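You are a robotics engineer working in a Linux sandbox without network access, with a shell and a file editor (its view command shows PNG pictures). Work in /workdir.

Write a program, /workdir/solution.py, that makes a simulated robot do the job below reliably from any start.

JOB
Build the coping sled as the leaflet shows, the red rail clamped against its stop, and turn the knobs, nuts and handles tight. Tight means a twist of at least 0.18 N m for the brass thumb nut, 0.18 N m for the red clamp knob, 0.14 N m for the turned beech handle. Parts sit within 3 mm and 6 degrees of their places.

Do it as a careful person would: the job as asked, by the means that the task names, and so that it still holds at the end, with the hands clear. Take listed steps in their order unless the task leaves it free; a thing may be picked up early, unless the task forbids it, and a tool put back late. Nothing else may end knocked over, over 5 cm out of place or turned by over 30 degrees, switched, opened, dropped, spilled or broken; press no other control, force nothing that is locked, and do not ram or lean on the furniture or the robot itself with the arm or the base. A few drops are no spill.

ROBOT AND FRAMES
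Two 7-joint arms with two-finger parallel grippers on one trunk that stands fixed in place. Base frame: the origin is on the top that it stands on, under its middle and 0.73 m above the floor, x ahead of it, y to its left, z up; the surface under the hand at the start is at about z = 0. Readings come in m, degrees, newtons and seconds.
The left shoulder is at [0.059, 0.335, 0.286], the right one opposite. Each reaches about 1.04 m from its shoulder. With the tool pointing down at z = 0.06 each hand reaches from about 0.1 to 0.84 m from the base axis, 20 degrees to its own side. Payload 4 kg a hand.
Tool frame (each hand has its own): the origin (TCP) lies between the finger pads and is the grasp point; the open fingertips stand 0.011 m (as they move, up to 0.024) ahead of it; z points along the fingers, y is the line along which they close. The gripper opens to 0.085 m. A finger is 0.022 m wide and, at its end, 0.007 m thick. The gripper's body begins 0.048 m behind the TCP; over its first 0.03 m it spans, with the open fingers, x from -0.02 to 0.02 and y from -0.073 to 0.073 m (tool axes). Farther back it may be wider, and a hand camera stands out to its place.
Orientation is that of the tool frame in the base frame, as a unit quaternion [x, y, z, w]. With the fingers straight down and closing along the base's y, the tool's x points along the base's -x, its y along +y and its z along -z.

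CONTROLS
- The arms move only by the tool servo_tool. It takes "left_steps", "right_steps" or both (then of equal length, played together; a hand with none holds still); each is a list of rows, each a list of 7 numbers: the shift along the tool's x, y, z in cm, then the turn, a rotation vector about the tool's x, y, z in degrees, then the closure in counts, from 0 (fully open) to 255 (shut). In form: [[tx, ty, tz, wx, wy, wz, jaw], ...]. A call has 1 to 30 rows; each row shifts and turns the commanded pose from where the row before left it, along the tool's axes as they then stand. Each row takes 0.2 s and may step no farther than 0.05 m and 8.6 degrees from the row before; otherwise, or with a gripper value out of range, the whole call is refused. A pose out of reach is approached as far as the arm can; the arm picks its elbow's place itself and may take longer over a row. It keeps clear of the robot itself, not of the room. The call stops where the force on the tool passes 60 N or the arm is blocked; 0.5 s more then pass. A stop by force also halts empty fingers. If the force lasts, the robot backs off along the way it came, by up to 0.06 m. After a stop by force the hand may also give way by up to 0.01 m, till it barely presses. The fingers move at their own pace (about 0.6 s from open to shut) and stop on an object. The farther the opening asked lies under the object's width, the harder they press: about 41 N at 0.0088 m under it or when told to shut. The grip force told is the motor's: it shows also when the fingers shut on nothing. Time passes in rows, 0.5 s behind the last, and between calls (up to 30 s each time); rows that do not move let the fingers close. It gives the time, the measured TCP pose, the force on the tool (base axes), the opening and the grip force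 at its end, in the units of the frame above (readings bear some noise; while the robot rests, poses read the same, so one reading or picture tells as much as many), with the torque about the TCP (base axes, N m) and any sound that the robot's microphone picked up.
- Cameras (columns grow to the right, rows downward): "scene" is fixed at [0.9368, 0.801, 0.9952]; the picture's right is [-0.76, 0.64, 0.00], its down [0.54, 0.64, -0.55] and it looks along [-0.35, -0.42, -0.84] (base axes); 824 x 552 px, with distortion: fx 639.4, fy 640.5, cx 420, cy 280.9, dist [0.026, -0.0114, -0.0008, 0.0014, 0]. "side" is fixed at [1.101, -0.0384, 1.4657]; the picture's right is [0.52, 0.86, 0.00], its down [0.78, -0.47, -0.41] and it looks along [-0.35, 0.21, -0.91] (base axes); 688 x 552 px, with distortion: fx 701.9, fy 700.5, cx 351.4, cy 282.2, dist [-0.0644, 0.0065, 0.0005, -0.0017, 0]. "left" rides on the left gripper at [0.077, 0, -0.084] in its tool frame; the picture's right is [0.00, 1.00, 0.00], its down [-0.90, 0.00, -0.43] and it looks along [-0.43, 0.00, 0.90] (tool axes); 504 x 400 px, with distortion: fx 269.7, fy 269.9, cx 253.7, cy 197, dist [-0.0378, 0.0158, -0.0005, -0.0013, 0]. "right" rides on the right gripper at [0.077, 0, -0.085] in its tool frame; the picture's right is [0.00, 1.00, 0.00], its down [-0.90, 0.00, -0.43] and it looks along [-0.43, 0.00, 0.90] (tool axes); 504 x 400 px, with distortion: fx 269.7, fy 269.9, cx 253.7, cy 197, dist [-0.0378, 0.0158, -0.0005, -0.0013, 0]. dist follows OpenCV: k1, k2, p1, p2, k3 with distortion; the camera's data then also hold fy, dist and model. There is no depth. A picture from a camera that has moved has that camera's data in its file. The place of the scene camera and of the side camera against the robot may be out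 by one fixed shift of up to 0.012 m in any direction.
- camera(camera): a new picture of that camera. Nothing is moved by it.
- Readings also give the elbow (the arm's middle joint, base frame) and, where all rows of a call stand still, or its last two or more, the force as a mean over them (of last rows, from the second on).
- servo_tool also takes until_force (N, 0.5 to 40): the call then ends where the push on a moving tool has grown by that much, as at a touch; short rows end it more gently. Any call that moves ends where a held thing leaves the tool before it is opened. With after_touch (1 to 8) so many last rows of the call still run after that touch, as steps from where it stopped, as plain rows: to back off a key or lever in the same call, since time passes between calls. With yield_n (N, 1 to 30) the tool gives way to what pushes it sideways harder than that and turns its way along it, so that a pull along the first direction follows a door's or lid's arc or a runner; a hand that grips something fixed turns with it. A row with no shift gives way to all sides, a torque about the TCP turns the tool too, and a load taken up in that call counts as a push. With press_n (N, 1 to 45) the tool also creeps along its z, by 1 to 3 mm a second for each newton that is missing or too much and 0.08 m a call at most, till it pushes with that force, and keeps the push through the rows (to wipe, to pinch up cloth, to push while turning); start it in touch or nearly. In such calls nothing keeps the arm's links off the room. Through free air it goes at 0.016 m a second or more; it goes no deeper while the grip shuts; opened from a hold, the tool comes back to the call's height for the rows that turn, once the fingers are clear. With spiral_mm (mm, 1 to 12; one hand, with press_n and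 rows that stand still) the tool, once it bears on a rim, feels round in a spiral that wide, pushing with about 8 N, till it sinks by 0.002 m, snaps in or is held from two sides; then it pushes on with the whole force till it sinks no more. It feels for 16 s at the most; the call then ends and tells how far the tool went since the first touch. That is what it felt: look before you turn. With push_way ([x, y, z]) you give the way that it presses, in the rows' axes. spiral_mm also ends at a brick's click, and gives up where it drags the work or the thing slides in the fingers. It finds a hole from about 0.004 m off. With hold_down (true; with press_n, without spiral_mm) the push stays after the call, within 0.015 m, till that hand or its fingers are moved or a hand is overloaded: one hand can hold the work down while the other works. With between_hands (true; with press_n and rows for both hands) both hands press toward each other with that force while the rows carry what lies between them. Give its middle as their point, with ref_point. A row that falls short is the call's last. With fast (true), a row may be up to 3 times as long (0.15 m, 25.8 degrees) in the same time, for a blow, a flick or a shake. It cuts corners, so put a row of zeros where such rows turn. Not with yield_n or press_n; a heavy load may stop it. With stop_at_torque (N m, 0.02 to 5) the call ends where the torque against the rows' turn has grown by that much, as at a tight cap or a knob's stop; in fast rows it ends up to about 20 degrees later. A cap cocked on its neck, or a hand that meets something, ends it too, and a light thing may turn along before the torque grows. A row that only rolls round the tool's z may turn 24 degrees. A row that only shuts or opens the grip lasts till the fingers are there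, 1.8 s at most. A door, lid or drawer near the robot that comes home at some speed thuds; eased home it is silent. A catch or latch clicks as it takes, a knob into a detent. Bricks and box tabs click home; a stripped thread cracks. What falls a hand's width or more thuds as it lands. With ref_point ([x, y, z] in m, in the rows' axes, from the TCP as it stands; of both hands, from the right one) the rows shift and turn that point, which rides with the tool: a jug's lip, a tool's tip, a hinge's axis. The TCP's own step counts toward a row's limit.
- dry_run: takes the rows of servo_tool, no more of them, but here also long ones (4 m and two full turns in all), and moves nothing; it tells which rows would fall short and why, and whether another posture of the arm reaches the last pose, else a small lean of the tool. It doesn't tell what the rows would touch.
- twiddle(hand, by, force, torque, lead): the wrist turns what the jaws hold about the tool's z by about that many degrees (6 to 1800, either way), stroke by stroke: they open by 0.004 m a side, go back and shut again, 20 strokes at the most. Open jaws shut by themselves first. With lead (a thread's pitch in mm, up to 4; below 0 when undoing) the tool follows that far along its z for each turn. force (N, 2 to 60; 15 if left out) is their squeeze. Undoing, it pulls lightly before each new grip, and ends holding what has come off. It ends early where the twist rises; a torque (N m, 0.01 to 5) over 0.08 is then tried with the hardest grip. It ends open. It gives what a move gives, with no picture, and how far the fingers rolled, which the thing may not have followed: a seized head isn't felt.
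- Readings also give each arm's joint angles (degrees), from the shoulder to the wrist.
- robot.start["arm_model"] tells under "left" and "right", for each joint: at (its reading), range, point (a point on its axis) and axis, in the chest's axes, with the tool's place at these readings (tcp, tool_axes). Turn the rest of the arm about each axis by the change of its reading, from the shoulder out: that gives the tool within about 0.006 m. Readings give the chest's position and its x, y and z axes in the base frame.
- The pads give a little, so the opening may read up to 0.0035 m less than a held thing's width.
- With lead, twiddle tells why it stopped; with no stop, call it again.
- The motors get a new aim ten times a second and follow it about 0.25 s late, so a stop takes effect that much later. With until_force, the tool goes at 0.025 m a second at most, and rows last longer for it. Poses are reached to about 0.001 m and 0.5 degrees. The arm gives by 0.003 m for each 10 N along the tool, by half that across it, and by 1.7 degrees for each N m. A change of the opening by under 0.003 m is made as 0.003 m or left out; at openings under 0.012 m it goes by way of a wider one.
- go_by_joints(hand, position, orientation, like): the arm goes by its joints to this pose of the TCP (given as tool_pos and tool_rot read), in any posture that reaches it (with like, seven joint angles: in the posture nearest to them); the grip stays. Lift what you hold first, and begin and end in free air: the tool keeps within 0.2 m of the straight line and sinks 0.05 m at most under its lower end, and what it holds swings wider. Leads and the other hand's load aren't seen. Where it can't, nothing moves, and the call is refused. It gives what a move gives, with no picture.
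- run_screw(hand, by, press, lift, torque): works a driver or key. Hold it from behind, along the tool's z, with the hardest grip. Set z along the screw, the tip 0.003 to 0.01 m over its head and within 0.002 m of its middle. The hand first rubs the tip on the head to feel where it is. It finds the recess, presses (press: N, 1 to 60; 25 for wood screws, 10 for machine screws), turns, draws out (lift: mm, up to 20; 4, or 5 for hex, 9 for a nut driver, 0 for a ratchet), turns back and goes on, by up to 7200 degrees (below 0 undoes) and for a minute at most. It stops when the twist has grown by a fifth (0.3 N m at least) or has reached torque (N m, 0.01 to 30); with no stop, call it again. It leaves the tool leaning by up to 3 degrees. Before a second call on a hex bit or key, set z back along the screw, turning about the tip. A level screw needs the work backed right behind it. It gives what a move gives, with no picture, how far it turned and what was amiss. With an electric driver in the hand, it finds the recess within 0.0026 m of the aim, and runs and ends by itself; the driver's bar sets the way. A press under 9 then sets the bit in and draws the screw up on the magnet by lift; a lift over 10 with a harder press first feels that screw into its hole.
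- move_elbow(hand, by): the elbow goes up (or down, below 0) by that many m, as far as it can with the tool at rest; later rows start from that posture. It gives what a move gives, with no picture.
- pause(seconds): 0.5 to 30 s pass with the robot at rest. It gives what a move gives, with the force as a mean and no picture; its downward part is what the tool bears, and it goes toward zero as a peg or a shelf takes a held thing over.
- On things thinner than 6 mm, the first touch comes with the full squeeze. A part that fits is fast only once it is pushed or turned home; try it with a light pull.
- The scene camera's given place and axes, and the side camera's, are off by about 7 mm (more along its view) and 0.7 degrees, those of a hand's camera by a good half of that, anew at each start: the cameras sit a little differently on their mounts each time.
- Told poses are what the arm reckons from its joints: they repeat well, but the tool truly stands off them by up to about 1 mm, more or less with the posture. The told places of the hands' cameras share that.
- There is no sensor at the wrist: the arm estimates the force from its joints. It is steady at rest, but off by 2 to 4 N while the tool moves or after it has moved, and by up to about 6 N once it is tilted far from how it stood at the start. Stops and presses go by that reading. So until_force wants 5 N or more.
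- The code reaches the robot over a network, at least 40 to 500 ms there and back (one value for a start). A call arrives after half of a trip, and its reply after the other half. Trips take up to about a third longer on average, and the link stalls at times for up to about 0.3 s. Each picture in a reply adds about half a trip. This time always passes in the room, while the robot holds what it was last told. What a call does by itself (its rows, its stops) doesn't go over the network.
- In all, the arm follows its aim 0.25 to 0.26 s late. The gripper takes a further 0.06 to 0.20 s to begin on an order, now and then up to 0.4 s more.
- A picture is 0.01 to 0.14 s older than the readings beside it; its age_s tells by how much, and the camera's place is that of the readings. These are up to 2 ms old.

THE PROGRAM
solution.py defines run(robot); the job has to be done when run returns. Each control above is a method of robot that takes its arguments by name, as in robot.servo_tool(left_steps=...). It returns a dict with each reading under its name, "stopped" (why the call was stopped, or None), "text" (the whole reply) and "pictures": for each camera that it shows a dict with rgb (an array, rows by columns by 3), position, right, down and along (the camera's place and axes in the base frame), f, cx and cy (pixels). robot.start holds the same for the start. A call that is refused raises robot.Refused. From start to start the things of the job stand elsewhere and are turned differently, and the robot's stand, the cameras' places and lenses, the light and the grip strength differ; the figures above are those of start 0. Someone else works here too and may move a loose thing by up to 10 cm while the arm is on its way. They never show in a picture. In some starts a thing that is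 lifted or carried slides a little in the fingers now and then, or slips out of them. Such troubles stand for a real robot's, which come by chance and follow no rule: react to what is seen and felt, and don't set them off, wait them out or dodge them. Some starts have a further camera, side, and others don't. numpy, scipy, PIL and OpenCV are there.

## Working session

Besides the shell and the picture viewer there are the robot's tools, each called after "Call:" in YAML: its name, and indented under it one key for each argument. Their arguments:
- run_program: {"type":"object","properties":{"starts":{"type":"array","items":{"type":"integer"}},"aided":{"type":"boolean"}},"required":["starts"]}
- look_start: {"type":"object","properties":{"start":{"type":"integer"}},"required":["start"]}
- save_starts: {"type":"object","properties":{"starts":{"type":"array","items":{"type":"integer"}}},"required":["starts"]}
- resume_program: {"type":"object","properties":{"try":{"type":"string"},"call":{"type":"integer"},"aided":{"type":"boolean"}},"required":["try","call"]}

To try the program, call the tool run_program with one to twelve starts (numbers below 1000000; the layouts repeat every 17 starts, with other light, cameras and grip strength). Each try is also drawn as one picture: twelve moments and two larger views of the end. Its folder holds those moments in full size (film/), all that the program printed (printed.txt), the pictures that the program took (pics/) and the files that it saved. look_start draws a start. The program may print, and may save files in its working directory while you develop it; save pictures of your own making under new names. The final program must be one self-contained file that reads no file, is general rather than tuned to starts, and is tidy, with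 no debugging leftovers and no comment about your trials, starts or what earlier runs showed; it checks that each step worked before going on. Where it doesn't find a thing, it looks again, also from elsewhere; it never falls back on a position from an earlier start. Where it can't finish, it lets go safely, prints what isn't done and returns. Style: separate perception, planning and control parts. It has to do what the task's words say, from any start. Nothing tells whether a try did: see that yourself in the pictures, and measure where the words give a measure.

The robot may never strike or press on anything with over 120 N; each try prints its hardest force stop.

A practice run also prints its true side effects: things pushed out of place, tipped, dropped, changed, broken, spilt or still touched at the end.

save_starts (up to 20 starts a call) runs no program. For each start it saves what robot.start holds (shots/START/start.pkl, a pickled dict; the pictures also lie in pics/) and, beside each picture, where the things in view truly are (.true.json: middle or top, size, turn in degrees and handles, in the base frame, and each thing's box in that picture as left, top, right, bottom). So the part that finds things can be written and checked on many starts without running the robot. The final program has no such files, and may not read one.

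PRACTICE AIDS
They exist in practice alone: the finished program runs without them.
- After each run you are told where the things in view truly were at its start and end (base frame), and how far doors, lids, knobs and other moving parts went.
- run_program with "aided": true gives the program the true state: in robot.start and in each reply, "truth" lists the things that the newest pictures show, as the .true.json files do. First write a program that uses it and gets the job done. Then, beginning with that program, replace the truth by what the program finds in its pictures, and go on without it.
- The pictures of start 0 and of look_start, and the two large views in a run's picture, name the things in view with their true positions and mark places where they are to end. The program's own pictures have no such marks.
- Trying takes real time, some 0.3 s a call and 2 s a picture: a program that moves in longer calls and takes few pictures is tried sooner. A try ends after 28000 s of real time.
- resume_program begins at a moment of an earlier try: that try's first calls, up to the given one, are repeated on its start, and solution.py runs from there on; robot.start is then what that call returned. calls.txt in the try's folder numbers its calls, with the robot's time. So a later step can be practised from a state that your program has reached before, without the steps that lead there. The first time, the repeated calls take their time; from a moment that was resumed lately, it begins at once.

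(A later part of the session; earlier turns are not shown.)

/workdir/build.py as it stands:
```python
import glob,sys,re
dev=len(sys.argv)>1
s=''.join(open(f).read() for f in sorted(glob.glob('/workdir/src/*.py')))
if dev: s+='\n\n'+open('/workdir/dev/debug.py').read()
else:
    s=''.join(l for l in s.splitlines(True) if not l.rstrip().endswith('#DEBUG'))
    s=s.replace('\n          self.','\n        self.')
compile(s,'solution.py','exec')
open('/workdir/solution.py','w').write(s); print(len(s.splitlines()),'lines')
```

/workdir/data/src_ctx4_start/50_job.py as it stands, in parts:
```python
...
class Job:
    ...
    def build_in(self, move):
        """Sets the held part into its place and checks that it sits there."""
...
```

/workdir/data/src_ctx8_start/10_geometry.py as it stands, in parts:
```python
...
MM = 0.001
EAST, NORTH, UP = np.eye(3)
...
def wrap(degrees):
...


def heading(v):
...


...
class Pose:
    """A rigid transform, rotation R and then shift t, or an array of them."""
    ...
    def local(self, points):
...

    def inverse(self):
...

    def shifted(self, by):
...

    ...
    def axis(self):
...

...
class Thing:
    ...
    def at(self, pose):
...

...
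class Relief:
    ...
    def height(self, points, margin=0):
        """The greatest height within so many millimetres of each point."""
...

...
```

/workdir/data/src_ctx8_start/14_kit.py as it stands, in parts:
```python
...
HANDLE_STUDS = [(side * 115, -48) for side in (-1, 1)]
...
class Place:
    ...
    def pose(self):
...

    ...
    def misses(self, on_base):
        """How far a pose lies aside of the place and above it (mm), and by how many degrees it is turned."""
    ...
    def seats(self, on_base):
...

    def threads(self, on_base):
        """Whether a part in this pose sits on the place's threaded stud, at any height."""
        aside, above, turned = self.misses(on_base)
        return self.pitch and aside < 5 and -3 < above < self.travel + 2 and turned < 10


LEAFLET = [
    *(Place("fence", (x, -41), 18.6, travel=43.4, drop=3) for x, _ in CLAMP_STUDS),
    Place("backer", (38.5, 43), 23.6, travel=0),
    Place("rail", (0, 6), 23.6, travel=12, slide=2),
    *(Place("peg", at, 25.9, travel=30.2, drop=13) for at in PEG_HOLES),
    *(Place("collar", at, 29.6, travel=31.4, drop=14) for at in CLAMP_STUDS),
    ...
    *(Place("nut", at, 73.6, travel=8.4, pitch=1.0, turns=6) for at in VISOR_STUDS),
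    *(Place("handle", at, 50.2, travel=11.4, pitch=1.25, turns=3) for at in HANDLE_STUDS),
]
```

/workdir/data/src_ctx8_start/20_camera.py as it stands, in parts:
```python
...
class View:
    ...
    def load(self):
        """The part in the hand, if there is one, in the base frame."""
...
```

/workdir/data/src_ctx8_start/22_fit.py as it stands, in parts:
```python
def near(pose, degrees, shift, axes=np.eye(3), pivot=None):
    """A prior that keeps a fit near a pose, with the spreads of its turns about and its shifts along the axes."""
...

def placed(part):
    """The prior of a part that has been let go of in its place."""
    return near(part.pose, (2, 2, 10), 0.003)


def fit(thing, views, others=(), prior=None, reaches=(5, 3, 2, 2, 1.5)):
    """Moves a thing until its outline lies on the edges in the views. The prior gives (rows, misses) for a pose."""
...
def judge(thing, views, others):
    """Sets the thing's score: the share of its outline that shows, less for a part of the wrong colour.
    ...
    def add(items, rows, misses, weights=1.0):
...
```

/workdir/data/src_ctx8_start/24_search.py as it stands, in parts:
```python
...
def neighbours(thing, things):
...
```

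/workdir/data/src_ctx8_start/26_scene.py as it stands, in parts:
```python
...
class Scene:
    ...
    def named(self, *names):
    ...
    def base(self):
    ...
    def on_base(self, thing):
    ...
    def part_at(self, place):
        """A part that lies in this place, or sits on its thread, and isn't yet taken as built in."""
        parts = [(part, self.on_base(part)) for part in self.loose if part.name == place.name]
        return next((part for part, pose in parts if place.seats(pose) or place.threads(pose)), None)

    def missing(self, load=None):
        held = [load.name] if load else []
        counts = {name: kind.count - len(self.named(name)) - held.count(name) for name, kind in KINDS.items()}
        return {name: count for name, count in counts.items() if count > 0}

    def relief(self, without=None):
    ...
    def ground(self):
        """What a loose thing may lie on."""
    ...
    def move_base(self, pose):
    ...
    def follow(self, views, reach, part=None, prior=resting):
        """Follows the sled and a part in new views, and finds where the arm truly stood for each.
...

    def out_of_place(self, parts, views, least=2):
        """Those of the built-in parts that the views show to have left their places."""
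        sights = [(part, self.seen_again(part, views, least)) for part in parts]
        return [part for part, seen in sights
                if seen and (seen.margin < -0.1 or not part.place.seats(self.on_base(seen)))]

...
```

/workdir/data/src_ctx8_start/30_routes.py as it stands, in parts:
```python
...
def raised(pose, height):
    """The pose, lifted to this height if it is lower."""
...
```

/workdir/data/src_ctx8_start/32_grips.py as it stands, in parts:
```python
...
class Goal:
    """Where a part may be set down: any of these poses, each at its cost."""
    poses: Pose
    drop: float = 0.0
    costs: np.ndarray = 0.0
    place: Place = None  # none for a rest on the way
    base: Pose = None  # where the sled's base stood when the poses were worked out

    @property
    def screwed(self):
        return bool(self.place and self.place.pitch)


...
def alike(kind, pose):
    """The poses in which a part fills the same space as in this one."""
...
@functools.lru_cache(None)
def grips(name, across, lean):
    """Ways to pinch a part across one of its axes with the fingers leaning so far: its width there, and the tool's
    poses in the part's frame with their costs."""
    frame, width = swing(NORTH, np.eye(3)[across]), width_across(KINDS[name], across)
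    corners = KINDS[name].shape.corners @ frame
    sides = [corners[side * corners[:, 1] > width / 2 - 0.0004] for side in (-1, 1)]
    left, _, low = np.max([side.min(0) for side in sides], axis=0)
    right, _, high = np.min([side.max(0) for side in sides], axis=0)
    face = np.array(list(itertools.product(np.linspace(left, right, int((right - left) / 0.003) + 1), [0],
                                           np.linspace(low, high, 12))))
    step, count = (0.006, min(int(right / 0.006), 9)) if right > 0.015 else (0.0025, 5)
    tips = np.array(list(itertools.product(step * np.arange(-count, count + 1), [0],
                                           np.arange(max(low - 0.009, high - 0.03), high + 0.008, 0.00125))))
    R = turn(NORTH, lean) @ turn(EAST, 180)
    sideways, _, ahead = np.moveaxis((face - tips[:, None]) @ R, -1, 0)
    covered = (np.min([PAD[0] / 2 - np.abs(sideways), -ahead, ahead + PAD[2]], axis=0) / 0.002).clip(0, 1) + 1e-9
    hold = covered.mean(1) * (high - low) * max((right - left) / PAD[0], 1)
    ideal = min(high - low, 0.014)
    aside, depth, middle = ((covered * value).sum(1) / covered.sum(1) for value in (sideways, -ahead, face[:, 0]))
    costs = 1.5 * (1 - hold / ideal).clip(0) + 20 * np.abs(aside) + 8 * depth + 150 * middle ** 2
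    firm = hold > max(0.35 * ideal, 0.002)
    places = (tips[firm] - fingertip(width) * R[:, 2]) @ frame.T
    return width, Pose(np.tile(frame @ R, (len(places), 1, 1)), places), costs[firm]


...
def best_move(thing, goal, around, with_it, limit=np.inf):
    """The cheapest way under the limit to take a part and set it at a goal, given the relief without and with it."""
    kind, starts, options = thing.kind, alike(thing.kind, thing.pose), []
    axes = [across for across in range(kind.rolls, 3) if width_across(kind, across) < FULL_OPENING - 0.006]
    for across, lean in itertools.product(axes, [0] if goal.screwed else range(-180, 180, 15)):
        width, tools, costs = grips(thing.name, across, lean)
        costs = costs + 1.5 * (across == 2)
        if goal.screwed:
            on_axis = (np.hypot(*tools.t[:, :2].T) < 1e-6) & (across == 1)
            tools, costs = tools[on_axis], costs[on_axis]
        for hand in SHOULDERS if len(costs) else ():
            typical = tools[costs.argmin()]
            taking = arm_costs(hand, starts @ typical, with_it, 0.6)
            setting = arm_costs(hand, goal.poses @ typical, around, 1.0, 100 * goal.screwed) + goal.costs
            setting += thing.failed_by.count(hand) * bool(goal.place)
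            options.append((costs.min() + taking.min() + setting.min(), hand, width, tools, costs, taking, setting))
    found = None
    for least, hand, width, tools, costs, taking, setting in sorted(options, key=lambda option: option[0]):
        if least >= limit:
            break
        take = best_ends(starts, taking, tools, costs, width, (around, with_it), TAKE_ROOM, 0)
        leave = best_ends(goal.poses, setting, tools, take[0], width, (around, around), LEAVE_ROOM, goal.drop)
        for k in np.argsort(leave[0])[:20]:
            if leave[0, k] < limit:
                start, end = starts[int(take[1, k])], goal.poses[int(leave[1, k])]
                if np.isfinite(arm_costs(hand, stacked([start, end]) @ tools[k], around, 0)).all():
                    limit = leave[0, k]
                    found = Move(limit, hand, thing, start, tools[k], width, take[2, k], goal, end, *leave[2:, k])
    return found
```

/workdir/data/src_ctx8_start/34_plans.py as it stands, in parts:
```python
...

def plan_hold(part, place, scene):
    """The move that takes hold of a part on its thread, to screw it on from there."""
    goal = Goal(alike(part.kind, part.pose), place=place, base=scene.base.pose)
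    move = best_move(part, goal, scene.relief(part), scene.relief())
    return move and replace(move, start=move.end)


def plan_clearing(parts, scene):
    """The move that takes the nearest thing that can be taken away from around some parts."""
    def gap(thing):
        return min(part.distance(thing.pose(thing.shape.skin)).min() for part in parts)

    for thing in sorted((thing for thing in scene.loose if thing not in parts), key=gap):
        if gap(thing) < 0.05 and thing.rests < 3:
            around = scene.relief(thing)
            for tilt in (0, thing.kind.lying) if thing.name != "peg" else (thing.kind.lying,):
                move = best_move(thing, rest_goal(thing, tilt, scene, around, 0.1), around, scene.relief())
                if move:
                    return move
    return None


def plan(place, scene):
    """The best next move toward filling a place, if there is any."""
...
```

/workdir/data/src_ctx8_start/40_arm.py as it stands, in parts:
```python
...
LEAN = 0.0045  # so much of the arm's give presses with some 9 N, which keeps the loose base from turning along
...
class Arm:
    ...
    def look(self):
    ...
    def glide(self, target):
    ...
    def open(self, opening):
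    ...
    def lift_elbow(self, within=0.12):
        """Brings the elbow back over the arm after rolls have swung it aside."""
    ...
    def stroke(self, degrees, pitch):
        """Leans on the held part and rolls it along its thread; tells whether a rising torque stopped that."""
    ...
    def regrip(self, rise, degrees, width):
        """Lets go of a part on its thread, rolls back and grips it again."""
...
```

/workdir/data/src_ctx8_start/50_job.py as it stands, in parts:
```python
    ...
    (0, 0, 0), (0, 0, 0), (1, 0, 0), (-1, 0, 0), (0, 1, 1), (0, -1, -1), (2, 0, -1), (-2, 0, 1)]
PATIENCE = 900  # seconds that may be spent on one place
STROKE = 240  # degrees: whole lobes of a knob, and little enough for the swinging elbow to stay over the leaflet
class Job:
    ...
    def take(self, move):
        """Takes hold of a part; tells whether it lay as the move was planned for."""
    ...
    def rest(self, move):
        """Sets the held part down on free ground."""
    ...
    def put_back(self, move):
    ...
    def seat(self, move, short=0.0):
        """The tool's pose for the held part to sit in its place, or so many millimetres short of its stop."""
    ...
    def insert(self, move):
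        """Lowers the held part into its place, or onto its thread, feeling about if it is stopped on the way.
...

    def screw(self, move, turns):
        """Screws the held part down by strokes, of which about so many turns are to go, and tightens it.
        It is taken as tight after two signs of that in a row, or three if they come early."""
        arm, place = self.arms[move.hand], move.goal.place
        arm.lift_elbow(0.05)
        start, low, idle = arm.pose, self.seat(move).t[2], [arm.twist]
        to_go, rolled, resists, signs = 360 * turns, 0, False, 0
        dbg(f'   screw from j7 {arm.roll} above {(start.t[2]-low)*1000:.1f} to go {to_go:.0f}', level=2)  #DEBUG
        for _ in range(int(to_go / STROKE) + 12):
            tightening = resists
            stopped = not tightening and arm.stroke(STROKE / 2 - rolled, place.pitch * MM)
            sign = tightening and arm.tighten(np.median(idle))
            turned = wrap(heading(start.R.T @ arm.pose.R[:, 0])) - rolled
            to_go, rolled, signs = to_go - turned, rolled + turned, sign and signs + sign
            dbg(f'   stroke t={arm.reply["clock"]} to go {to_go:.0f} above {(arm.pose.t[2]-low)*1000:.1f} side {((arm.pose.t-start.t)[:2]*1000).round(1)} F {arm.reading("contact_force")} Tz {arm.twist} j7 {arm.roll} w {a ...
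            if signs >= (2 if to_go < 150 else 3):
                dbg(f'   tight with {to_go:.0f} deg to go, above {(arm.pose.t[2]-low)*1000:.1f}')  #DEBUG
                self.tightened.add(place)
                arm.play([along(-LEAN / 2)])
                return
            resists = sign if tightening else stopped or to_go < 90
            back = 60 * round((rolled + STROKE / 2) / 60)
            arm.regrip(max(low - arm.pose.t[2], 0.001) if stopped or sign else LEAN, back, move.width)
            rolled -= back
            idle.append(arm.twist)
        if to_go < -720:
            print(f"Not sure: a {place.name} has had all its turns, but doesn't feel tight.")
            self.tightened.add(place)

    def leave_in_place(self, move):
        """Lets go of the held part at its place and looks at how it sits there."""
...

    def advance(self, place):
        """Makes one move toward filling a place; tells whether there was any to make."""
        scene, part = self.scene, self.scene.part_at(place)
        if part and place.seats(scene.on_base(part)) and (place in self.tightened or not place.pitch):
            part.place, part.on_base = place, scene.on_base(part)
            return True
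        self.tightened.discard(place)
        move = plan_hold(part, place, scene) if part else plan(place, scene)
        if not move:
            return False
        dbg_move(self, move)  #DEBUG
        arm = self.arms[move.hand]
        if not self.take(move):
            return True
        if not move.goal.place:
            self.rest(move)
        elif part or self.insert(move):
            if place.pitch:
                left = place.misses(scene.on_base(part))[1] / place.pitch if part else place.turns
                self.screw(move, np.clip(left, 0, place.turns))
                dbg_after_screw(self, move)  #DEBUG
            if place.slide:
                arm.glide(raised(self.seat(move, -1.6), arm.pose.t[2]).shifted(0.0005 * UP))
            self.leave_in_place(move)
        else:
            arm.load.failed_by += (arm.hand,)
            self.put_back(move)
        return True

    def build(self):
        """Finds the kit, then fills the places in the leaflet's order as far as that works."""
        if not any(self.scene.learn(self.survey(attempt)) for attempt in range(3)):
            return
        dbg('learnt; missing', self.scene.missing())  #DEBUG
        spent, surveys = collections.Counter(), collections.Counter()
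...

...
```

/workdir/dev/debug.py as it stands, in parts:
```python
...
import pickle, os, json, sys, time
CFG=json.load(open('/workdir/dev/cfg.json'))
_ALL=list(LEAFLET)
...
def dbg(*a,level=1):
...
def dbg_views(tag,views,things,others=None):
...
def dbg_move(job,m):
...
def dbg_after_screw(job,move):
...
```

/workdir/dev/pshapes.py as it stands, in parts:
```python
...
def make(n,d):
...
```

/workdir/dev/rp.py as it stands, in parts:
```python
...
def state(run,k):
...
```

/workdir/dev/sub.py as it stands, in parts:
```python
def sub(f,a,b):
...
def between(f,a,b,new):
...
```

```bash
cd /workdir; cp -r src data/src_ctx9_start; grep -n "threads\|tightened\|grips(" src/*.py dev/debug.py | grep -v "^src/50.*#DEBUG" ; cat > /tmp/e1.py <<'E'
import sys; sys.path.insert(0,'/workdir/dev')
from sub import *
# places
sub('14_kit.py','''    def threads(self, on_base):
        """Whether a part in this pose sits on the place's threaded stud, at any height."""
        aside, above, turned = self.misses(on_base)
        return''','''    def guides(self, on_base):
        """Whether a part in this pose sits on the place's thread, at any height, or lies in its channel."""
        aside, above, turned = self.misses(on_base)
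        if self.slide:
            return aside < 12 and abs(above) < 3 and turned < 3
        return''')
sub('26_scene.py','''        """A part that lies in this place, or sits on its thread, and isn't yet taken as built in."""''',
'''        """A part that lies in this place, or on its thread or in its channel, and isn't yet taken as built in."""''')
sub('26_scene.py','place.threads(pose)','place.guides(pose)')
sub('26_scene.py','''    def out_of_place(self, parts''','''    def rail_gap(self, views):
        """How far new views show the rail to stand off its stop."""
        self.follow(views, 0.04)
        rail = self.named("rail")[0]
        home, others = self.base.pose @ rail.place.pose, neighbours(rail, self.things)
        guesses = [rail.at(home @ Pose(t=gap * MM * NORTH)) for gap in (0, 2, 4, 6)]
        sights = [fit(guess, views, others, lying_flat(guess), (4, 3, 2, 1.5)) for guess in guesses]
        for seen in sights:
            judge(seen, views, others)
        dbg('   rail sights', [(round(float(s.score), 2), (home.local(s.pose.t) * 1000).round(1).tolist()) for s in sights])  #DEBUG
        return home.local(max(sights, key=lambda seen: seen.score).pose.t)[1]

    def out_of_place(self, parts''')
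sub('22_fit.py','''def placed(part):''','''def lying_flat(part):
    """The prior of a part that may have slid on level ground."""
    return near(part.pose, (0.2, 0.2, 3), (0.004, 0.004, 0.0002))


def placed(part):''')
# grips
sub('32_grips.py','''    base: Pose = None  # where the sled's base stood when the poses were worked out
''','''    base: Pose = None  # where the sled's base stood when the poses were worked out
    span: float = 0.055  # how far from its middle the part may be gripped
''')
sub('32_grips.py','def grips(name, across, lean):','def grips(name, across, lean, span):')
sub('32_grips.py','(0.006, min(int(right / 0.006), 9))','(0.006, int(min(right, span) / 0.006))')
sub('32_grips.py','grips(thing.name, across, lean)','grips(thing.name, across, lean, goal.span)')
between('34_plans.py','def plan_hold(','def plan_clearing(','''def plan_hold(part, place, scene):
    """The move that takes hold of a part on its thread or in its channel, to drive it home from there."""
    poses = alike(part.kind, part.pose)
    goal = Goal(poses[poses.tilt < 90], place=place, base=scene.base.pose, span=0.08)
    move = best_move(part, goal, scene.relief(part), scene.relief())
    return move and replace(move, start=move.end, take_gap=move.leave_gap if place.slide else move.take_gap)


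''')
E
python3 /tmp/e1.py; cat dev/sub.py; sed -n '/def plan_hold/,/def plan_clearing/p' src/34_plans.py; cat dev/lib.py | head -20; sed -n '/^class Thing/,/^class Relief/p' src/10_geometry.py
```

```text
src/14_kit.py:160:    def threads(self, on_base):
src/26_scene.py:59:        return next((part for part, pose in parts if place.seats(pose) or place.threads(pose)), None)
src/32_grips.py:52:def grips(name, across, lean):
src/32_grips.py:126:        width, tools, costs = grips(thing.name, across, lean)
src/50_job.py:26:        self.tightened = set()  # places
src/50_job.py:216:                self.tightened.add(place)
src/50_job.py:226:            self.tightened.add(place)
src/50_job.py:233:        caught = place not in self.tightened if place.pitch else left.t[2] - place.pose.t[2] > move.drop + 0.002
src/50_job.py:245:        if part and place.seats(scene.on_base(part)) and (place in self.tightened or not place.pitch):
src/50_job.py:248:        self.tightened.discard(place)
def sub(f,a,b):
    f='/workdir/src/'+f if not f.startswith('/') else f
    s=open(f).read(); assert s.count(a)==1,(f,a,s.count(a)); open(f,'w').write(s.replace(a,b))
def between(f,a,b,new):
    f='/workdir/src/'+f if not f.startswith('/') else f
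    s=open(f).read(); assert s.count(a)==1,(f,a,s.count(a)); i=s.index(a); j=s.index(b,i+1) if b else len(s); open(f,'w').write(s[:i]+new+s[j:])
def plan_hold(part, place, scene):
    """The move that takes hold of a part on its thread or in its channel, to drive it home from there."""
    poses = alike(part.kind, part.pose)
    goal = Goal(poses[poses.tilt < 90], place=place, base=scene.base.pose, span=0.08)
    move = best_move(part, goal, scene.relief(part), scene.relief())
    return move and replace(move, start=move.end, take_gap=move.leave_gap if place.slide else move.take_gap)


def plan_clearing(parts, scene):
import glob as _g
for _f in sorted(_g.glob('/workdir/src/*.py')):
    exec(compile(open(_f).read(),_f,'exec'))
class Thing:
    """A shape at a place in the room."""
    name: str
    shape: Shape
    pose: Pose
    score: float = 0.0  # how well it fitted the pictures
    on_base: Pose = None  # its pose in the frame of the sled's base, while it moves along with that
    place: "Place" = None  # once it is built in
    rests: int = 0  # how often it has been set down to be taken anew
    exposed: float = 0.0  # how many points of its outline its score rests on
    failed_by: tuple = ()  # the hand, for each time that one couldn't get it into its place

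    def at(self, pose):
        return replace(self, pose=pose)

    @property
    def kind(self):
        return KINDS[self.name]

    @property
    def margin(self):
        """By how much its score passes the least that shows it to be there."""
        return self.score - self.kind.least_score

    def distance(self, points):
        return self.shape.distance(self.pose.local(points))

    @property
    def corners(self):
        return self.pose(self.shape.corners)


class Relief:
```

```bash
cd /workdir; cat > /tmp/e2.py <<'E'
import sys; sys.path.insert(0,'/workdir/dev')
from sub import *
J='50_job.py'
sub(J,'''        self.tightened = set()  # places
''','''        self.driven_home = set()  # the places whose parts have been tightened or pushed up to their stop
''')
sub(J,'''PATIENCE = 900''','''RAIL_PLAY = 0.0012  # how far off its stop the rail may be clamped
PATIENCE = 900''')
sub(J,'''    def screw(self, move, turns):
''','''    def rolled(self, move):
        """How far the hand has rolled from where it set the held part on its thread."""
        return wrap(heading(self.seat(move).R.T @ self.arms[move.hand].pose.R[:, 0]))

    def start_clamping(self, move):
        """Starts the first knob on its thread, which can jolt the base, and looks at the rail from three sides.
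        Tightens the knob if the rail is still against its stop; else the rail's place is open again."""
        arm, place, rail = self.arms[move.hand], move.goal.place, self.scene.named("rail")[0]
        arm.lift_elbow(0.05)
        arm.stroke(STROKE / 2, place.pitch * MM)
        dbg_jolt(self, move)  #DEBUG
        turns, views = place.turns - self.rolled(move) / 360, [arm.look()]
        for rise, roll in ((LEAN, 0), (0, -STROKE / 2)):
            arm.regrip(rise, 60 * round((self.rolled(move) - roll) / 60), move.width)
            views.append(arm.look())
        gap = self.scene.rail_gap(views)
        dbg_views('rail', views, self.scene.things); dbg(f'   rail gap {gap*1000:.1f}', level=0)  #DEBUG
        if gap < RAIL_PLAY:
            self.screw(move, turns)
        self.leave_in_place(move)
        if gap >= RAIL_PLAY:
            self.driven_home.discard(rail.place)
            rail.place, rail.on_base = None, rail.place.pose.shifted(gap * NORTH)
            self.scene.move_base(self.scene.base.pose)

    def screw(self, move, turns):
''')
sub(J,'''        start, low, idle = arm.pose, self.seat(move).t[2], [arm.twist]
        to_go, rolled, resists, signs = 360 * turns, 0, False, 0
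''','''        low, idle = self.seat(move).t[2], [arm.twist]
        to_go, rolled, resists, signs = 360 * turns, self.rolled(move), False, 0
        start = arm.pose  #DEBUG
''')
sub(J,'''            turned = wrap(heading(start.R.T @ arm.pose.R[:, 0])) - rolled
''','''            turned = self.rolled(move) - rolled
''')
s=open('/workdir/src/'+J).read().replace('self.tightened','self.driven_home'); open('/workdir/src/'+J,'w').write(s)
between(J,'    def advance(self, place):','    def build(self):','''    def drive_home(self, move, height):
        """Screws the held part down from a height, or pushes it up to its stop, as its place asks; then lets go."""
        arm, place = self.arms[move.hand], move.goal.place
        if place.pitch:
            self.screw(move, np.clip(height / place.pitch, 0, place.turns))
            dbg_after_screw(self, move)  #DEBUG
        if place.slide:
            arm.glide(raised(self.seat(move, -1.6), arm.pose.t[2]).shifted(0.0005 * UP))
            self.driven_home.add(place)
        self.leave_in_place(move)

    def advance(self, place):
        """Makes one move toward filling a place; tells whether there was any to make."""
        scene, part = self.scene, self.scene.part_at(place)
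        seated = part and place.seats(scene.on_base(part))
        if seated and (place in self.driven_home or not (place.pitch or place.slide)):
            scene.build_in(part, place)
            return True
        self.driven_home.discard(place)
        move = plan_hold(part, place, scene) if part else plan(place, scene)
        if part and place.slide and not move:
            print(f"Not sure: the {part.name} may be off its stop, and there is no room to take hold of it.")
            scene.build_in(part, place)
            return True
        if not move:
            return False
        dbg_move(self, move)  #DEBUG
        if not self.take(move):
            return True
        if not move.goal.place:
            self.rest(move)
        elif part:
            self.drive_home(move, place.misses(scene.on_base(part))[1])
        elif not self.insert(move):
            self.arms[move.hand].load.failed_by += (move.hand,)
            self.put_back(move)
        elif place is FIRST_CLAMP:
            self.start_clamping(move)
        else:
            self.drive_home(move, place.travel)
        return True

''')
sub('26_scene.py','''    def missing(self''','''    def build_in(self, part, place):
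        part.place, part.on_base = place, self.on_base(part)

    def missing(self''')
sub('14_kit.py','''at in HANDLE_STUDS),
]
''','''at in HANDLE_STUDS),
]
FIRST_CLAMP = next(place for place in LEAFLET if place.name == "knob")
''')
E
python3 /tmp/e2.py; sed -n '/def rolled/,/def build/p' src/50_job.py; tail -12 src/14_kit.py
```

```text
    def rolled(self, move):
        """How far the hand has rolled from where it set the held part on its thread."""
        return wrap(heading(self.seat(move).R.T @ self.arms[move.hand].pose.R[:, 0]))

    def start_clamping(self, move):
        """Starts the first knob on its thread, which can jolt the base, and looks at the rail from three sides.
        Tightens the knob if the rail is still against its stop; else the rail's place is open again."""
        arm, place, rail = self.arms[move.hand], move.goal.place, self.scene.named("rail")[0]
        arm.lift_elbow(0.05)
        arm.stroke(STROKE / 2, place.pitch * MM)
        dbg_jolt(self, move)  #DEBUG
        turns, views = place.turns - self.rolled(move) / 360, [arm.look()]
        for rise, roll in ((LEAN, 0), (0, -STROKE / 2)):
            arm.regrip(rise, 60 * round((self.rolled(move) - roll) / 60), move.width)
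            views.append(arm.look())
        gap = self.scene.rail_gap(views)
        dbg_views('rail', views, self.scene.things); dbg(f'   rail gap {gap*1000:.1f}', level=0)  #DEBUG
        if gap < RAIL_PLAY:
            self.screw(move, turns)
        self.leave_in_place(move)
        if gap >= RAIL_PLAY:
            self.driven_home.discard(rail.place)
            rail.place, rail.on_base = None, rail.place.pose.shifted(gap * NORTH)
            self.scene.move_base(self.scene.base.pose)

    def screw(self, move, turns):
        """Screws the held part down by strokes, of which about so many turns are to go, and tightens it.
        It is taken as tight after two signs of that in a row, or three if they come early."""
        arm, place = self.arms[move.hand], move.goal.place
        arm.lift_elbow(0.05)
        low, idle = self.seat(move).t[2], [arm.twist]
        to_go, rolled, resists, signs = 360 * turns, self.rolled(move), False, 0
        start = arm.pose  #DEBUG
        dbg(f'   screw from j7 {arm.roll} above {(start.t[2]-low)*1000:.1f} to go {to_go:.0f}', level=2)  #DEBUG
        for _ in range(int(to_go / STROKE) + 12):
            tightening = resists
            stopped = not tightening and arm.stroke(STROKE / 2 - rolled, place.pitch * MM)
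            sign = tightening and arm.tighten(np.median(idle))
            turned = self.rolled(move) - rolled
            to_go, rolled, signs = to_go - turned, rolled + turned, sign and signs + sign
            dbg(f'   stroke t={arm.reply["clock"]} to go {to_go:.0f} above {(arm.pose.t[2]-low)*1000:.1f} side {((arm.pose.t-start.t)[:2]*1000).round(1)} F {arm.reading("contact_force")} Tz {arm.twist} j7 {arm.roll} w {arm.width} elbow z {arm.reading("elbow")[2]:.2f} stop {stopped}', level=2)  #DEBUG
            if signs >= (2 if to_go < 150 else 3):
                dbg(f'   tight with {to_go:.0f} deg to go, above {(arm.pose.t[2]-low)*1000:.1f}')  #DEBUG
                self.driven_home.add(place)
                arm.play([along(-LEAN / 2)])
                return
            resists = sign if tightening else stopped or to_go < 90
            back = 60 * round((rolled + STROKE / 2) / 60)
            arm.regrip(max(low - arm.pose.t[2], 0.001) if stopped or sign else LEAN, back, move.width)
            rolled -= back
            idle.append(arm.twist)
        if to_go < -720:
            print(f"Not sure: a {place.name} has had all its turns, but doesn't feel tight.")
            self.driven_home.add(place)

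    def leave_in_place(self, move):
        """Lets go of the held part at its place and looks at how it sits there."""
        arm, place, scene = self.arms[move.hand], move.goal.place, self.scene
        part = self.let_go(move)
        left = scene.on_base(part)
        caught = place not in self.driven_home if place.pitch else left.t[2] - place.pose.t[2] > move.drop + 0.002
        part.on_base = place.upright(left, place.pose.t[2])
        seen = self.watch(arm, part, placed)
        dbg(f'   left {part.name} seen {seen} {part.score:.2f} caught {caught} misses {np.round(place.misses(scene.on_base(part)),1)}')  #DEBUG
        redone = any(LEAFLET.index(other.place) > LEAFLET.index(place) for other in scene.built)
        blocks = [other for other in scene.unsecured if other.kind.form == "block"]
        if caught or redone or not seen or not scene.part_at(place) or scene.out_of_place(blocks, [arm.view], 1):
            self.look_round(part.pose.t)

    def drive_home(self, move, height):
        """Screws the held part down from a height, or pushes it up to its stop, as its place asks; then lets go."""
        arm, place = self.arms[move.hand], move.goal.place
        if place.pitch:
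            self.screw(move, np.clip(height / place.pitch, 0, place.turns))
            dbg_after_screw(self, move)  #DEBUG
        if place.slide:
            arm.glide(raised(self.seat(move, -1.6), arm.pose.t[2]).shifted(0.0005 * UP))
            self.driven_home.add(place)
        self.leave_in_place(move)

    def advance(self, place):
        """Makes one move toward filling a place; tells whether there was any to make."""
        scene, part = self.scene, self.scene.part_at(place)
        seated = part and place.seats(scene.on_base(part))
        if seated and (place in self.driven_home or not (place.pitch or place.slide)):
            scene.build_in(part, place)
            return True
        self.driven_home.discard(place)
        move = plan_hold(part, place, scene) if part else plan(place, scene)
        if part and place.slide and not move:
            print(f"Not sure: the {part.name} may be off its stop, and there is no room to take hold of it.")
            scene.build_in(part, place)
            return True
        if not move:
            return False
        dbg_move(self, move)  #DEBUG
        if not self.take(move):
            return True
        if not move.goal.place:
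            self.rest(move)
        elif part:
            self.drive_home(move, place.misses(scene.on_base(part))[1])
        elif not self.insert(move):
            self.arms[move.hand].load.failed_by += (move.hand,)
            self.put_back(move)
        elif place is FIRST_CLAMP:
            self.start_clamping(move)
        else:
            self.drive_home(move, place.travel)
        return True

    def build(self):
    Place("rail", (0, 6), 23.6, travel=12, slide=2),
    *(Place("peg", at, 25.9, travel=30.2, drop=13) for at in PEG_HOLES),
    *(Place("collar", at, 29.6, travel=31.4, drop=14) for at in CLAMP_STUDS),
    Place("bar", (0, -20), 40.6, travel=21.4, drop=3, yaw=90),
    *(Place("knob", at, 59.7, travel=9.4, pitch=1.25, turns=6) for at in CLAMP_STUDS),
    *(Place("pillar", at, 32.6, travel=61.4, drop=14) for at in VISOR_STUDS),
    Place("visor", (0, 66), 56.6, travel=21.4, drop=3, yaw=90),
    *(Place("washer", at, 63.1, travel=13.4, drop=9) for at in VISOR_STUDS),
    *(Place("nut", at, 73.6, travel=8.4, pitch=1.0, turns=6) for at in VISOR_STUDS),
    *(Place("handle", at, 50.2, travel=11.4, pitch=1.25, turns=3) for at in HANDLE_STUDS),
]
FIRST_CLAMP = next(place for place in LEAFLET if place.name == "knob")
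```

```bash
cd /workdir; export OMP_NUM_THREADS=1 OPENBLAS_NUM_THREADS=1; cat > /tmp/e3.py <<'E'
import sys; sys.path.insert(0,'/workdir/dev')
from sub import *
J='50_job.py'
between(J,'    def start_clamping(self, move):','    def screw(self, move, turns):','''    def start_clamping(self, move):
        """Starts the first knob on its thread, which can jolt the base, and looks at the rail from three sides.
        Tightens the knob if the rail is still against its stop; else leaves it loose and reopens the rail's place."""
        arm, place, rail = self.arms[move.hand], move.goal.place, self.scene.named("rail")[0]
        arm.lift_elbow(0.05)
        arm.stroke(STROKE / 2, place.pitch * MM)
        turns, views = place.turns - self.rolled(move) / 360, [arm.look()]
        for rise, roll in ((LEAN, 0), (0, -STROKE / 2)):
            arm.regrip(rise, 60 * round((self.rolled(move) - roll) / 60), move.width)
            views.append(arm.look())
        gap = self.scene.gap_to_stop(rail, views)
        dbg_views('rail', views, self.scene.things); dbg(f'   rail gap {gap*1000:.1f}', level=0)  #DEBUG
        if gap < RAIL_PLAY:
            self.screw(move, turns)
            self.leave_in_place(move)
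        else:
            print("The rail has left its stop and has to be pushed back.")
            self.leave_in_place(move)
            self.driven_home.discard(rail.place)
            self.scene.reopen(rail, gap)

''')
sub(J,'''        arm.lift_elbow(0.05)
        low, idle''','''        low, idle''')
sub(J,'''        if place.pitch:
            self.screw(move, np.clip(height''','''        if place.pitch:
            arm.lift_elbow(0.05)
            self.screw(move, np.clip(height''')
sub(J,'''        """Screws the held part down from a height, or pushes it up to its stop, as its place asks; then lets go."""''',
'''        """Screws the held part down by a height (mm) or pushes it up to its stop, as its place asks, and lets go."""''')
sub('26_scene.py','''    def missing(self''','''    def reopen(self, part, gap):
        """Takes a part that stands off its stop as no longer built in."""
        part.on_base, part.place = part.place.pose.shifted(gap * NORTH), None
        part.pose = self.base.pose @ part.on_base

    def missing(self''')
between('26_scene.py','    def rail_gap(self, views):','        sights = [fit(guess','''    def gap_to_stop(self, part, views):
        """How far new views show a built-in part to stand off its stop."""
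        self.follow(views, 0.04)
        home, others = self.base.pose @ part.place.pose, neighbours(part, self.things)
        guesses = [part.at(home @ Pose(t=gap * MM * NORTH)) for gap in (0, 2, 4, 6)]
''')
E
python3 /tmp/e3.py
cat > dev/short.py <<'E'
_dh=Job.drive_home
def _dh2(job,move,height):
    place=move.goal.place; short=CFG['short'].get(_START)
    if place.slide and short and not hasattr(job,'_done'):
        job._done=1; arm=job.arms[move.hand]
        arm.glide(raised(job.seat(move, short), arm.pose.t[2]).shifted(0.0005*UP))
        job.driven_home.add(place); job.leave_in_place(move)
        rail=job.scene.named('rail')[0]; rail.pose=job.scene.base.pose@place.pose; rail.on_base=place.pose
        dbg('   SHORT',short)
    else: _dh(job,move,height)
Job.drive_home=_dh2
E
cat > dev/hold1.py <<'E'
from rp import *
import time
for run in sorted(os.path.basename(r) for r in glob.glob('/workdir/runs/0*') if os.path.exists(r+'/state09.pkl') and int(os.path.basename(r)[:3])>=5):
  try: sc,mounts,_=state(run,9)
  except Exception as e: continue
  kp=LEAFLET[9]; rp=LEAFLET[3]
  if not sc.named('knob') or not sc.named('rail')[0].place: continue
  knob=sc.named('knob')[0]; knob.pose=sc.base.pose@kp.pose.shifted(0.007*UP).turned(UP,np.random.rand()*60)
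  rail=sc.named('rail')[0]; sc.reopen(rail,0.003); t=time.time()
  assert sc.part_at(rp) is rail
  m=plan_hold(rail,rp,sc)
  if m:
        tool=sc.base.pose.inverse()@m.end@m.grip
        print(run,m.hand,'cost %.1f'%m.cost,'tool',(tool.t*1000).round(0),'axis',tool.axis.round(2),'w',m.width,m.take_gap,m.leave_gap,m.drop,'%.1fs'%(time.time()-t))
  else: print(run,None)
E
cd dev; python3 hold1.py
```

```text
013_start0 left cost 2.0 tool [ -0. -69.  50.] axis [ 0. -0. -1.] w 0.0361 0.004 0.004 0.0 3.4s
013_start2 left cost 1.9 tool [ -0. -69.  49.] axis [ 0. -0. -1.] w 0.0361 0.004 0.004 0.0 2.5s
013_start3 left cost 1.9 tool [ -0. -69.  49.] axis [ 0.  0. -1.] w 0.0361 0.004 0.004 0.0 2.3s
013_start4 left cost 1.8 tool [  0. -69.  49.] axis [-0. -0. -1.] w 0.0361 0.004 0.004 0.0 1.4s
016_start1 left cost 1.8 tool [  0. -69.  49.] axis [-0. -0. -1.] w 0.0361 0.004 0.004 0.0 1.4s
016_start2 left cost 2.0 tool [ -0. -69.  50.] axis [ 0.  0. -1.] w 0.0361 0.004 0.004 0.0 2.4s
016_start3 left cost 2.0 tool [ -0. -69.  50.] axis [ 0.  0. -1.] w 0.0361 0.004 0.004 0.0 2.2s
016_start4 left cost 1.8 tool [  0. -69.  49.] axis [-0.  0. -1.] w 0.0361 0.004 0.004 0.0 1.3s
017_start6 left cost 1.9 tool [  0. -69.  49.] axis [-0.  0. -1.] w 0.0361 0.004 0.004 0.0 2.5s
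017_start7 left cost 1.8 tool [  0. -69.  49.] axis [-0.  0. -1.] w 0.0361 0.004 0.004 0.0 1.6s
017_start8 left cost 1.8 tool [  0. -69.  49.] axis [-0. -0. -1.] w 0.0361 0.004 0.004 0.0 1.3s
018_start26 left cost 1.9 tool [ -0. -69.  50.] axis [ 0.  0. -1.] w 0.0361 0.004 0.004 0.0 1.7s
018_start27 left cost 1.8 tool [ -0. -69.  49.] axis [ 0. -0. -1.] w 0.0361 0.004 0.004 0.0 1.2s
018_start28 left cost 1.9 tool [  0. -69.  49.] axis [-0.  0. -1.] w 0.0361 0.004 0.004 0.0 1.7s
018_start29 left cost 2.0 tool [  0. -69.  50.] axis [-0. -0. -1.] w 0.0361 0.004 0.004 0.0 2.6s
019_start30 left cost 1.8 tool [ -0. -69.  49.] axis [ 0.  0. -1.] w 0.0361 0.004 0.004 0.0 1.2s
019_start31 left cost 2.0 tool [ -0. -69.  50.] axis [ 0. -0. -1.] w 0.0361 0.004 0.004 0.0 2.7s
019_start32 left cost 2.0 tool [ -0. -69.  50.] axis [ 0. -0. -1.] w 0.0361 0.004 0.004 0.0 2.2s
019_start33 left cost 1.8 tool [  0. -69.  49.] axis [-0.  0. -1.] w 0.0361 0.004 0.004 0.0 1.3s
020_start36 left cost 2.0 tool [ -0. -69.  50.] axis [ 0. -0. -1.] w 0.0361 0.004 0.004 0.0 2.6s
020_start37 left cost 2.0 tool [ -0. -69.  50.] axis [ 0.  0. -1.] w 0.0361 0.004 0.004 0.0 2.3s
020_start39 left cost 2.0 tool [ -0. -69.  50.] axis [ 0. -0. -1.] w 0.0361 0.004 0.004 0.0 2.7s
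020_start40 left cost 1.9 tool [  0. -69.  49.] axis [-0.  0. -1.] w 0.0361 0.004 0.004 0.0 2.4s
```

```bash
cd /workdir; echo '{"print":0,"stop":11,"limit":3000,"patch":"/workdir/dev/short.py","short":{"1":2.0,"6":3.5,"12":2.2}}' > dev/cfg.json; python3 build.py dev
```

```text
2521 lines
```

Call:
run_program:
  starts: [47,1,6,12]

```text
start 47: the program ran to its end; ended at 860 s after 414 calls; force stops 0; side effects: none; picture: runs/025_start47/film.png
truly, at the start (base frame, m): sled base middle [0.586, 0.183, 0.037], turned -100.0 degrees; amber visor middle [0.536, -0.228, 0.023], turned 179.0 degrees; red trial rail middle [0.473, -0.149, 0.02], turned 89.0 degrees; pine backer block middle [0.659, -0.167, 0.02], turned -101.0 degrees; clamp bar middle [0.465, 0.387, 0.015], turned 180.0 degrees; walnut fence block middle [0.685, -0.087, 0.015], turned -81.0 degrees; yellow locking peg middle [0.512, -0.026, 0.031], turned -83.0 degrees; black collar middle [0.447, 0.444, 0.014], turned -73.0 degrees; visor pillar middle [0.396, 0.488, 0.029], turned 36.0 degrees; nylon washer middle [0.67, 0.45, 0.02], turned 90.0 degrees; walnut fence block middle [0.585, -0.048, 0.015], turned 109.0 degrees; yellow locking peg middle [0.456, -0.009, 0.031], turned -177.0 degrees; black collar middle [0.606, 0.549, 0.014], turned -76.0 degrees; visor pillar middle [0.691, 0.408, 0.029], turned -127.0 degrees; nylon washer middle [0.61, 0.45, 0.02], turned 90.0 degrees; brass thumb nut middle [0.714, 0.455, 0.01], turned 133.0 degrees
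truly, at the end (base frame, m): sled base middle [0.586, 0.183, 0.037], turned -100.0 degrees; amber visor middle [0.536, -0.228, 0.023], turned 179.0 degrees; red trial rail middle [0.592, 0.181, 0.024], turned 80.0 degrees; pine backer block middle [0.622, 0.138, 0.024], turned -100.0 degrees; clamp bar middle [0.567, 0.185, 0.041], turned 80.0 degrees; walnut fence block middle [0.54, 0.151, 0.019], turned -99.0 degrees; yellow locking peg middle [0.602, 0.141, 0.027], turned -128.0 degrees; black collar middle [0.561, 0.148, 0.03], turned -41.0 degrees; visor pillar middle [0.396, 0.488, 0.029], turned 36.0 degrees; nylon washer middle [0.67, 0.45, 0.02], turned 90.0 degrees; walnut fence block middle [0.552, 0.227, 0.019], turned 80.0 degrees; yellow locking peg middle [0.643, 0.134, 0.027], turned 87.0 degrees; black collar middle [0.573, 0.223, 0.03], turned -180.0 degrees; visor pillar middle [0.691, 0.408, 0.029], turned -127.0 degrees; nylon washer middle [0.61, 0.45, 0.02], turned 90.0 degrees; brass thumb nut middle [0.714, 0.455, 0.01], turned 133.0 degrees
Looking again: the fence isn't gripped.
   rail gap 0.3
Not built in: pillar, pillar, visor, washer, washer, nut, nut, handle, handle.

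start 1: the program ran to its end; ended at 841 s after 406 calls; force stops 0; side effects: none; picture: runs/025_start1/film.png
truly, at the start (base frame, m): sled base middle [0.51, 0.187, 0.037], turned 91.0 degrees; amber visor middle [0.542, -0.235, 0.023], turned 179.0 degrees; red trial rail middle [0.479, -0.156, 0.02], turned 89.0 degrees; pine backer block middle [0.661, -0.169, 0.02], turned -78.0 degrees; clamp bar middle [0.465, 0.387, 0.015], turned -180.0 degrees; walnut fence block middle [0.685, -0.089, 0.015], turned -66.0 degrees; yellow locking peg middle [0.386, -0.11, 0.012], turned -88.0 degrees; black collar middle [0.711, 0.566, 0.011], turned -89.0 degrees; visor pillar middle [0.594, 0.397, 0.029], turned -33.0 degrees; nylon washer middle [0.67, 0.45, 0.02], turned 90.0 degrees; walnut fence block middle [0.557, -0.034, 0.015], turned -1.0 degrees; yellow locking peg middle [0.481, -0.055, 0.031], turned 98.0 degrees; black collar middle [0.502, 0.549, 0.014], turned -169.0 degrees; visor pillar middle [0.552, 0.395, 0.029], turned -64.0 degrees; nylon washer middle [0.61, 0.45, 0.02], turned 90.0 degrees; brass thumb nut middle [0.715, 0.477, 0.01], turned -169.0 degrees
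truly, at the end (base frame, m): sled base middle [0.511, 0.188, 0.037], turned 91.0 degrees; amber visor middle [0.542, -0.235, 0.023], turned 179.0 degrees; red trial rail middle [0.505, 0.188, 0.024], turned 91.0 degrees; pine backer block middle [0.468, 0.226, 0.024], turned -90.0 degrees; clamp bar middle [0.532, 0.189, 0.041], turned 91.0 degrees; walnut fence block middle [0.552, 0.227, 0.019], turned -89.0 degrees; yellow locking peg middle [0.447, 0.226, 0.027], turned 81.0 degrees; black collar middle [0.53, 0.227, 0.03], turned 126.0 degrees; visor pillar middle [0.594, 0.397, 0.029], turned -33.0 degrees; nylon washer middle [0.67, 0.45, 0.02], turned 90.0 degrees; walnut fence block middle [0.552, 0.15, 0.019], turned 91.0 degrees; yellow locking peg middle [0.488, 0.227, 0.027], turned 139.0 degrees; black collar middle [0.531, 0.149, 0.03], turned 53.0 degrees; visor pillar middle [0.552, 0.395, 0.029], turned -64.0 degrees; nylon washer middle [0.61, 0.45, 0.02], turned 90.0 degrees; brass thumb nut middle [0.715, 0.477, 0.01], turned -169.0 degrees
   rail gap 2.2
The rail has left its stop and has to be pushed back.
Not built in: pillar, pillar, visor, washer, washer, nut, nut, handle, handle.

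start 6: the program ran to its end; ended at 1031 s after 530 calls; force stops 0; side effects: none; picture: runs/025_start6/film.png
truly, at the start (base frame, m): sled base middle [0.543, 0.22, 0.037], turned 6.0 degrees; amber visor middle [0.549, -0.218, 0.023], turned 179.0 degrees; red trial rail middle [0.56, -0.121, 0.02], turned -108.0 degrees; pine backer block middle [0.692, -0.13, 0.02], turned 171.0 degrees; clamp bar middle [0.465, 0.387, 0.015], turned 180.0 degrees; walnut fence block middle [0.645, -0.027, 0.015], turned -62.0 degrees; yellow locking peg middle [0.461, 0.031, 0.007], turned 7.0 degrees; black collar middle [0.715, 0.402, 0.005], turned 59.0 degrees; visor pillar middle [0.497, 0.554, 0.029], turned 104.0 degrees; nylon washer middle [0.67, 0.45, 0.02], turned 90.0 degrees; walnut fence block middle [0.544, -0.018, 0.015], turned 144.0 degrees; yellow locking peg middle [0.481, -0.046, 0.031], turned -46.0 degrees; black collar middle [0.482, 0.518, 0.014], turned 13.0 degrees; visor pillar middle [0.731, 0.346, 0.008], turned 62.0 degrees; nylon washer middle [0.61, 0.45, 0.02], turned 90.0 degrees; brass thumb nut middle [0.715, 0.521, 0.011], turned 38.0 degrees
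truly, at the end (base frame, m): sled base middle [0.543, 0.219, 0.037], turned 7.0 degrees; amber visor middle [0.549, -0.218, 0.023], turned 179.0 degrees; red trial rail middle [0.542, 0.225, 0.024], turned 7.0 degrees; pine backer block middle [0.576, 0.267, 0.024], turned -174.0 degrees; clamp bar middle [0.546, 0.2, 0.041], turned -173.0 degrees; walnut fence block middle [0.586, 0.183, 0.019], turned 7.0 degrees; yellow locking peg middle [0.574, 0.287, 0.027], turned -45.0 degrees; black collar middle [0.583, 0.204, 0.03], turned 43.0 degrees; visor pillar middle [0.497, 0.554, 0.029], turned 104.0 degrees; nylon washer middle [0.67, 0.45, 0.02], turned 90.0 degrees; walnut fence block middle [0.509, 0.174, 0.019], turned 7.0 degrees; yellow locking peg middle [0.579, 0.246, 0.027], turned -17.0 degrees; black collar middle [0.508, 0.195, 0.03], turned -47.0 degrees; visor pillar middle [0.719, 0.318, 0.008], turned 70.0 degrees; nylon washer middle [0.61, 0.45, 0.02], turned 90.0 degrees; brass thumb nut middle [0.715, 0.521, 0.011], turned 38.0 degrees
Looking again: the fence slipped out.
Looking again: the peg slipped out.
   rail gap -0.0
Not built in: pillar, pillar, visor, washer, washer, nut, nut, handle, handle.

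start 12: the program ran to its end; ended at 857 s after 460 calls; force stops 0; side effects: none; picture: runs/025_start12/film.png
truly, at the start (base frame, m): sled base middle [0.557, 0.162, 0.037], turned 21.0 degrees; amber visor middle [0.571, -0.245, 0.023], turned -172.0 degrees; red trial rail middle [0.496, -0.178, 0.02], turned 98.0 degrees; pine backer block middle [0.617, -0.156, 0.02], turned -164.0 degrees; clamp bar middle [0.465, 0.387, 0.015], turned 180.0 degrees; walnut fence block middle [0.694, -0.078, 0.015], turned -87.0 degrees; yellow locking peg middle [0.386, -0.091, 0.022], turned -40.0 degrees; black collar middle [0.678, 0.351, 0.009], turned 11.0 degrees; visor pillar middle [0.567, 0.55, 0.029], turned -42.0 degrees; nylon washer middle [0.67, 0.45, 0.02], turned 90.0 degrees; walnut fence block middle [0.553, -0.069, 0.015], turned 174.0 degrees; yellow locking peg middle [0.487, -0.043, 0.031], turned -147.0 degrees; black collar middle [0.72, 0.583, 0.009], turned -91.0 degrees; visor pillar middle [0.546, 0.381, 0.029], turned 180.0 degrees; nylon washer middle [0.61, 0.45, 0.02], turned 90.0 degrees; brass thumb nut middle [0.67, 0.51, 0.017], turned 90.0 degrees
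truly, at the end (base frame, m): sled base middle [0.558, 0.162, 0.037], turned 21.0 degrees; amber visor middle [0.571, -0.245, 0.023], turned -172.0 degrees; red trial rail middle [0.556, 0.168, 0.024], turned 21.0 degrees; pine backer block middle [0.579, 0.215, 0.024], turned 20.0 degrees; clamp bar middle [0.566, 0.143, 0.041], turned -159.0 degrees; walnut fence block middle [0.609, 0.137, 0.019], turned -159.0 degrees; yellow locking peg middle [0.571, 0.235, 0.027], turned 2.0 degrees; black collar middle [0.53, 0.13, 0.03], turned -46.0 degrees; visor pillar middle [0.567, 0.55, 0.029], turned -42.0 degrees; nylon washer middle [0.67, 0.45, 0.02], turned 90.0 degrees; walnut fence block middle [0.537, 0.11, 0.019], turned -159.0 degrees; yellow locking peg middle [0.586, 0.196, 0.027], turned -114.0 degrees; black collar middle [0.601, 0.156, 0.03], turned 76.0 degrees; visor pillar middle [0.546, 0.381, 0.029], turned 180.0 degrees; nylon washer middle [0.61, 0.45, 0.02], turned 90.0 degrees; brass thumb nut middle [0.67, 0.51, 0.017], turned 90.0 degrees
Looking again: the backer slipped out.
   rail gap 0.3
Not built in: pillar, pillar, visor, washer, washer, nut, nut, handle, handle.
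```

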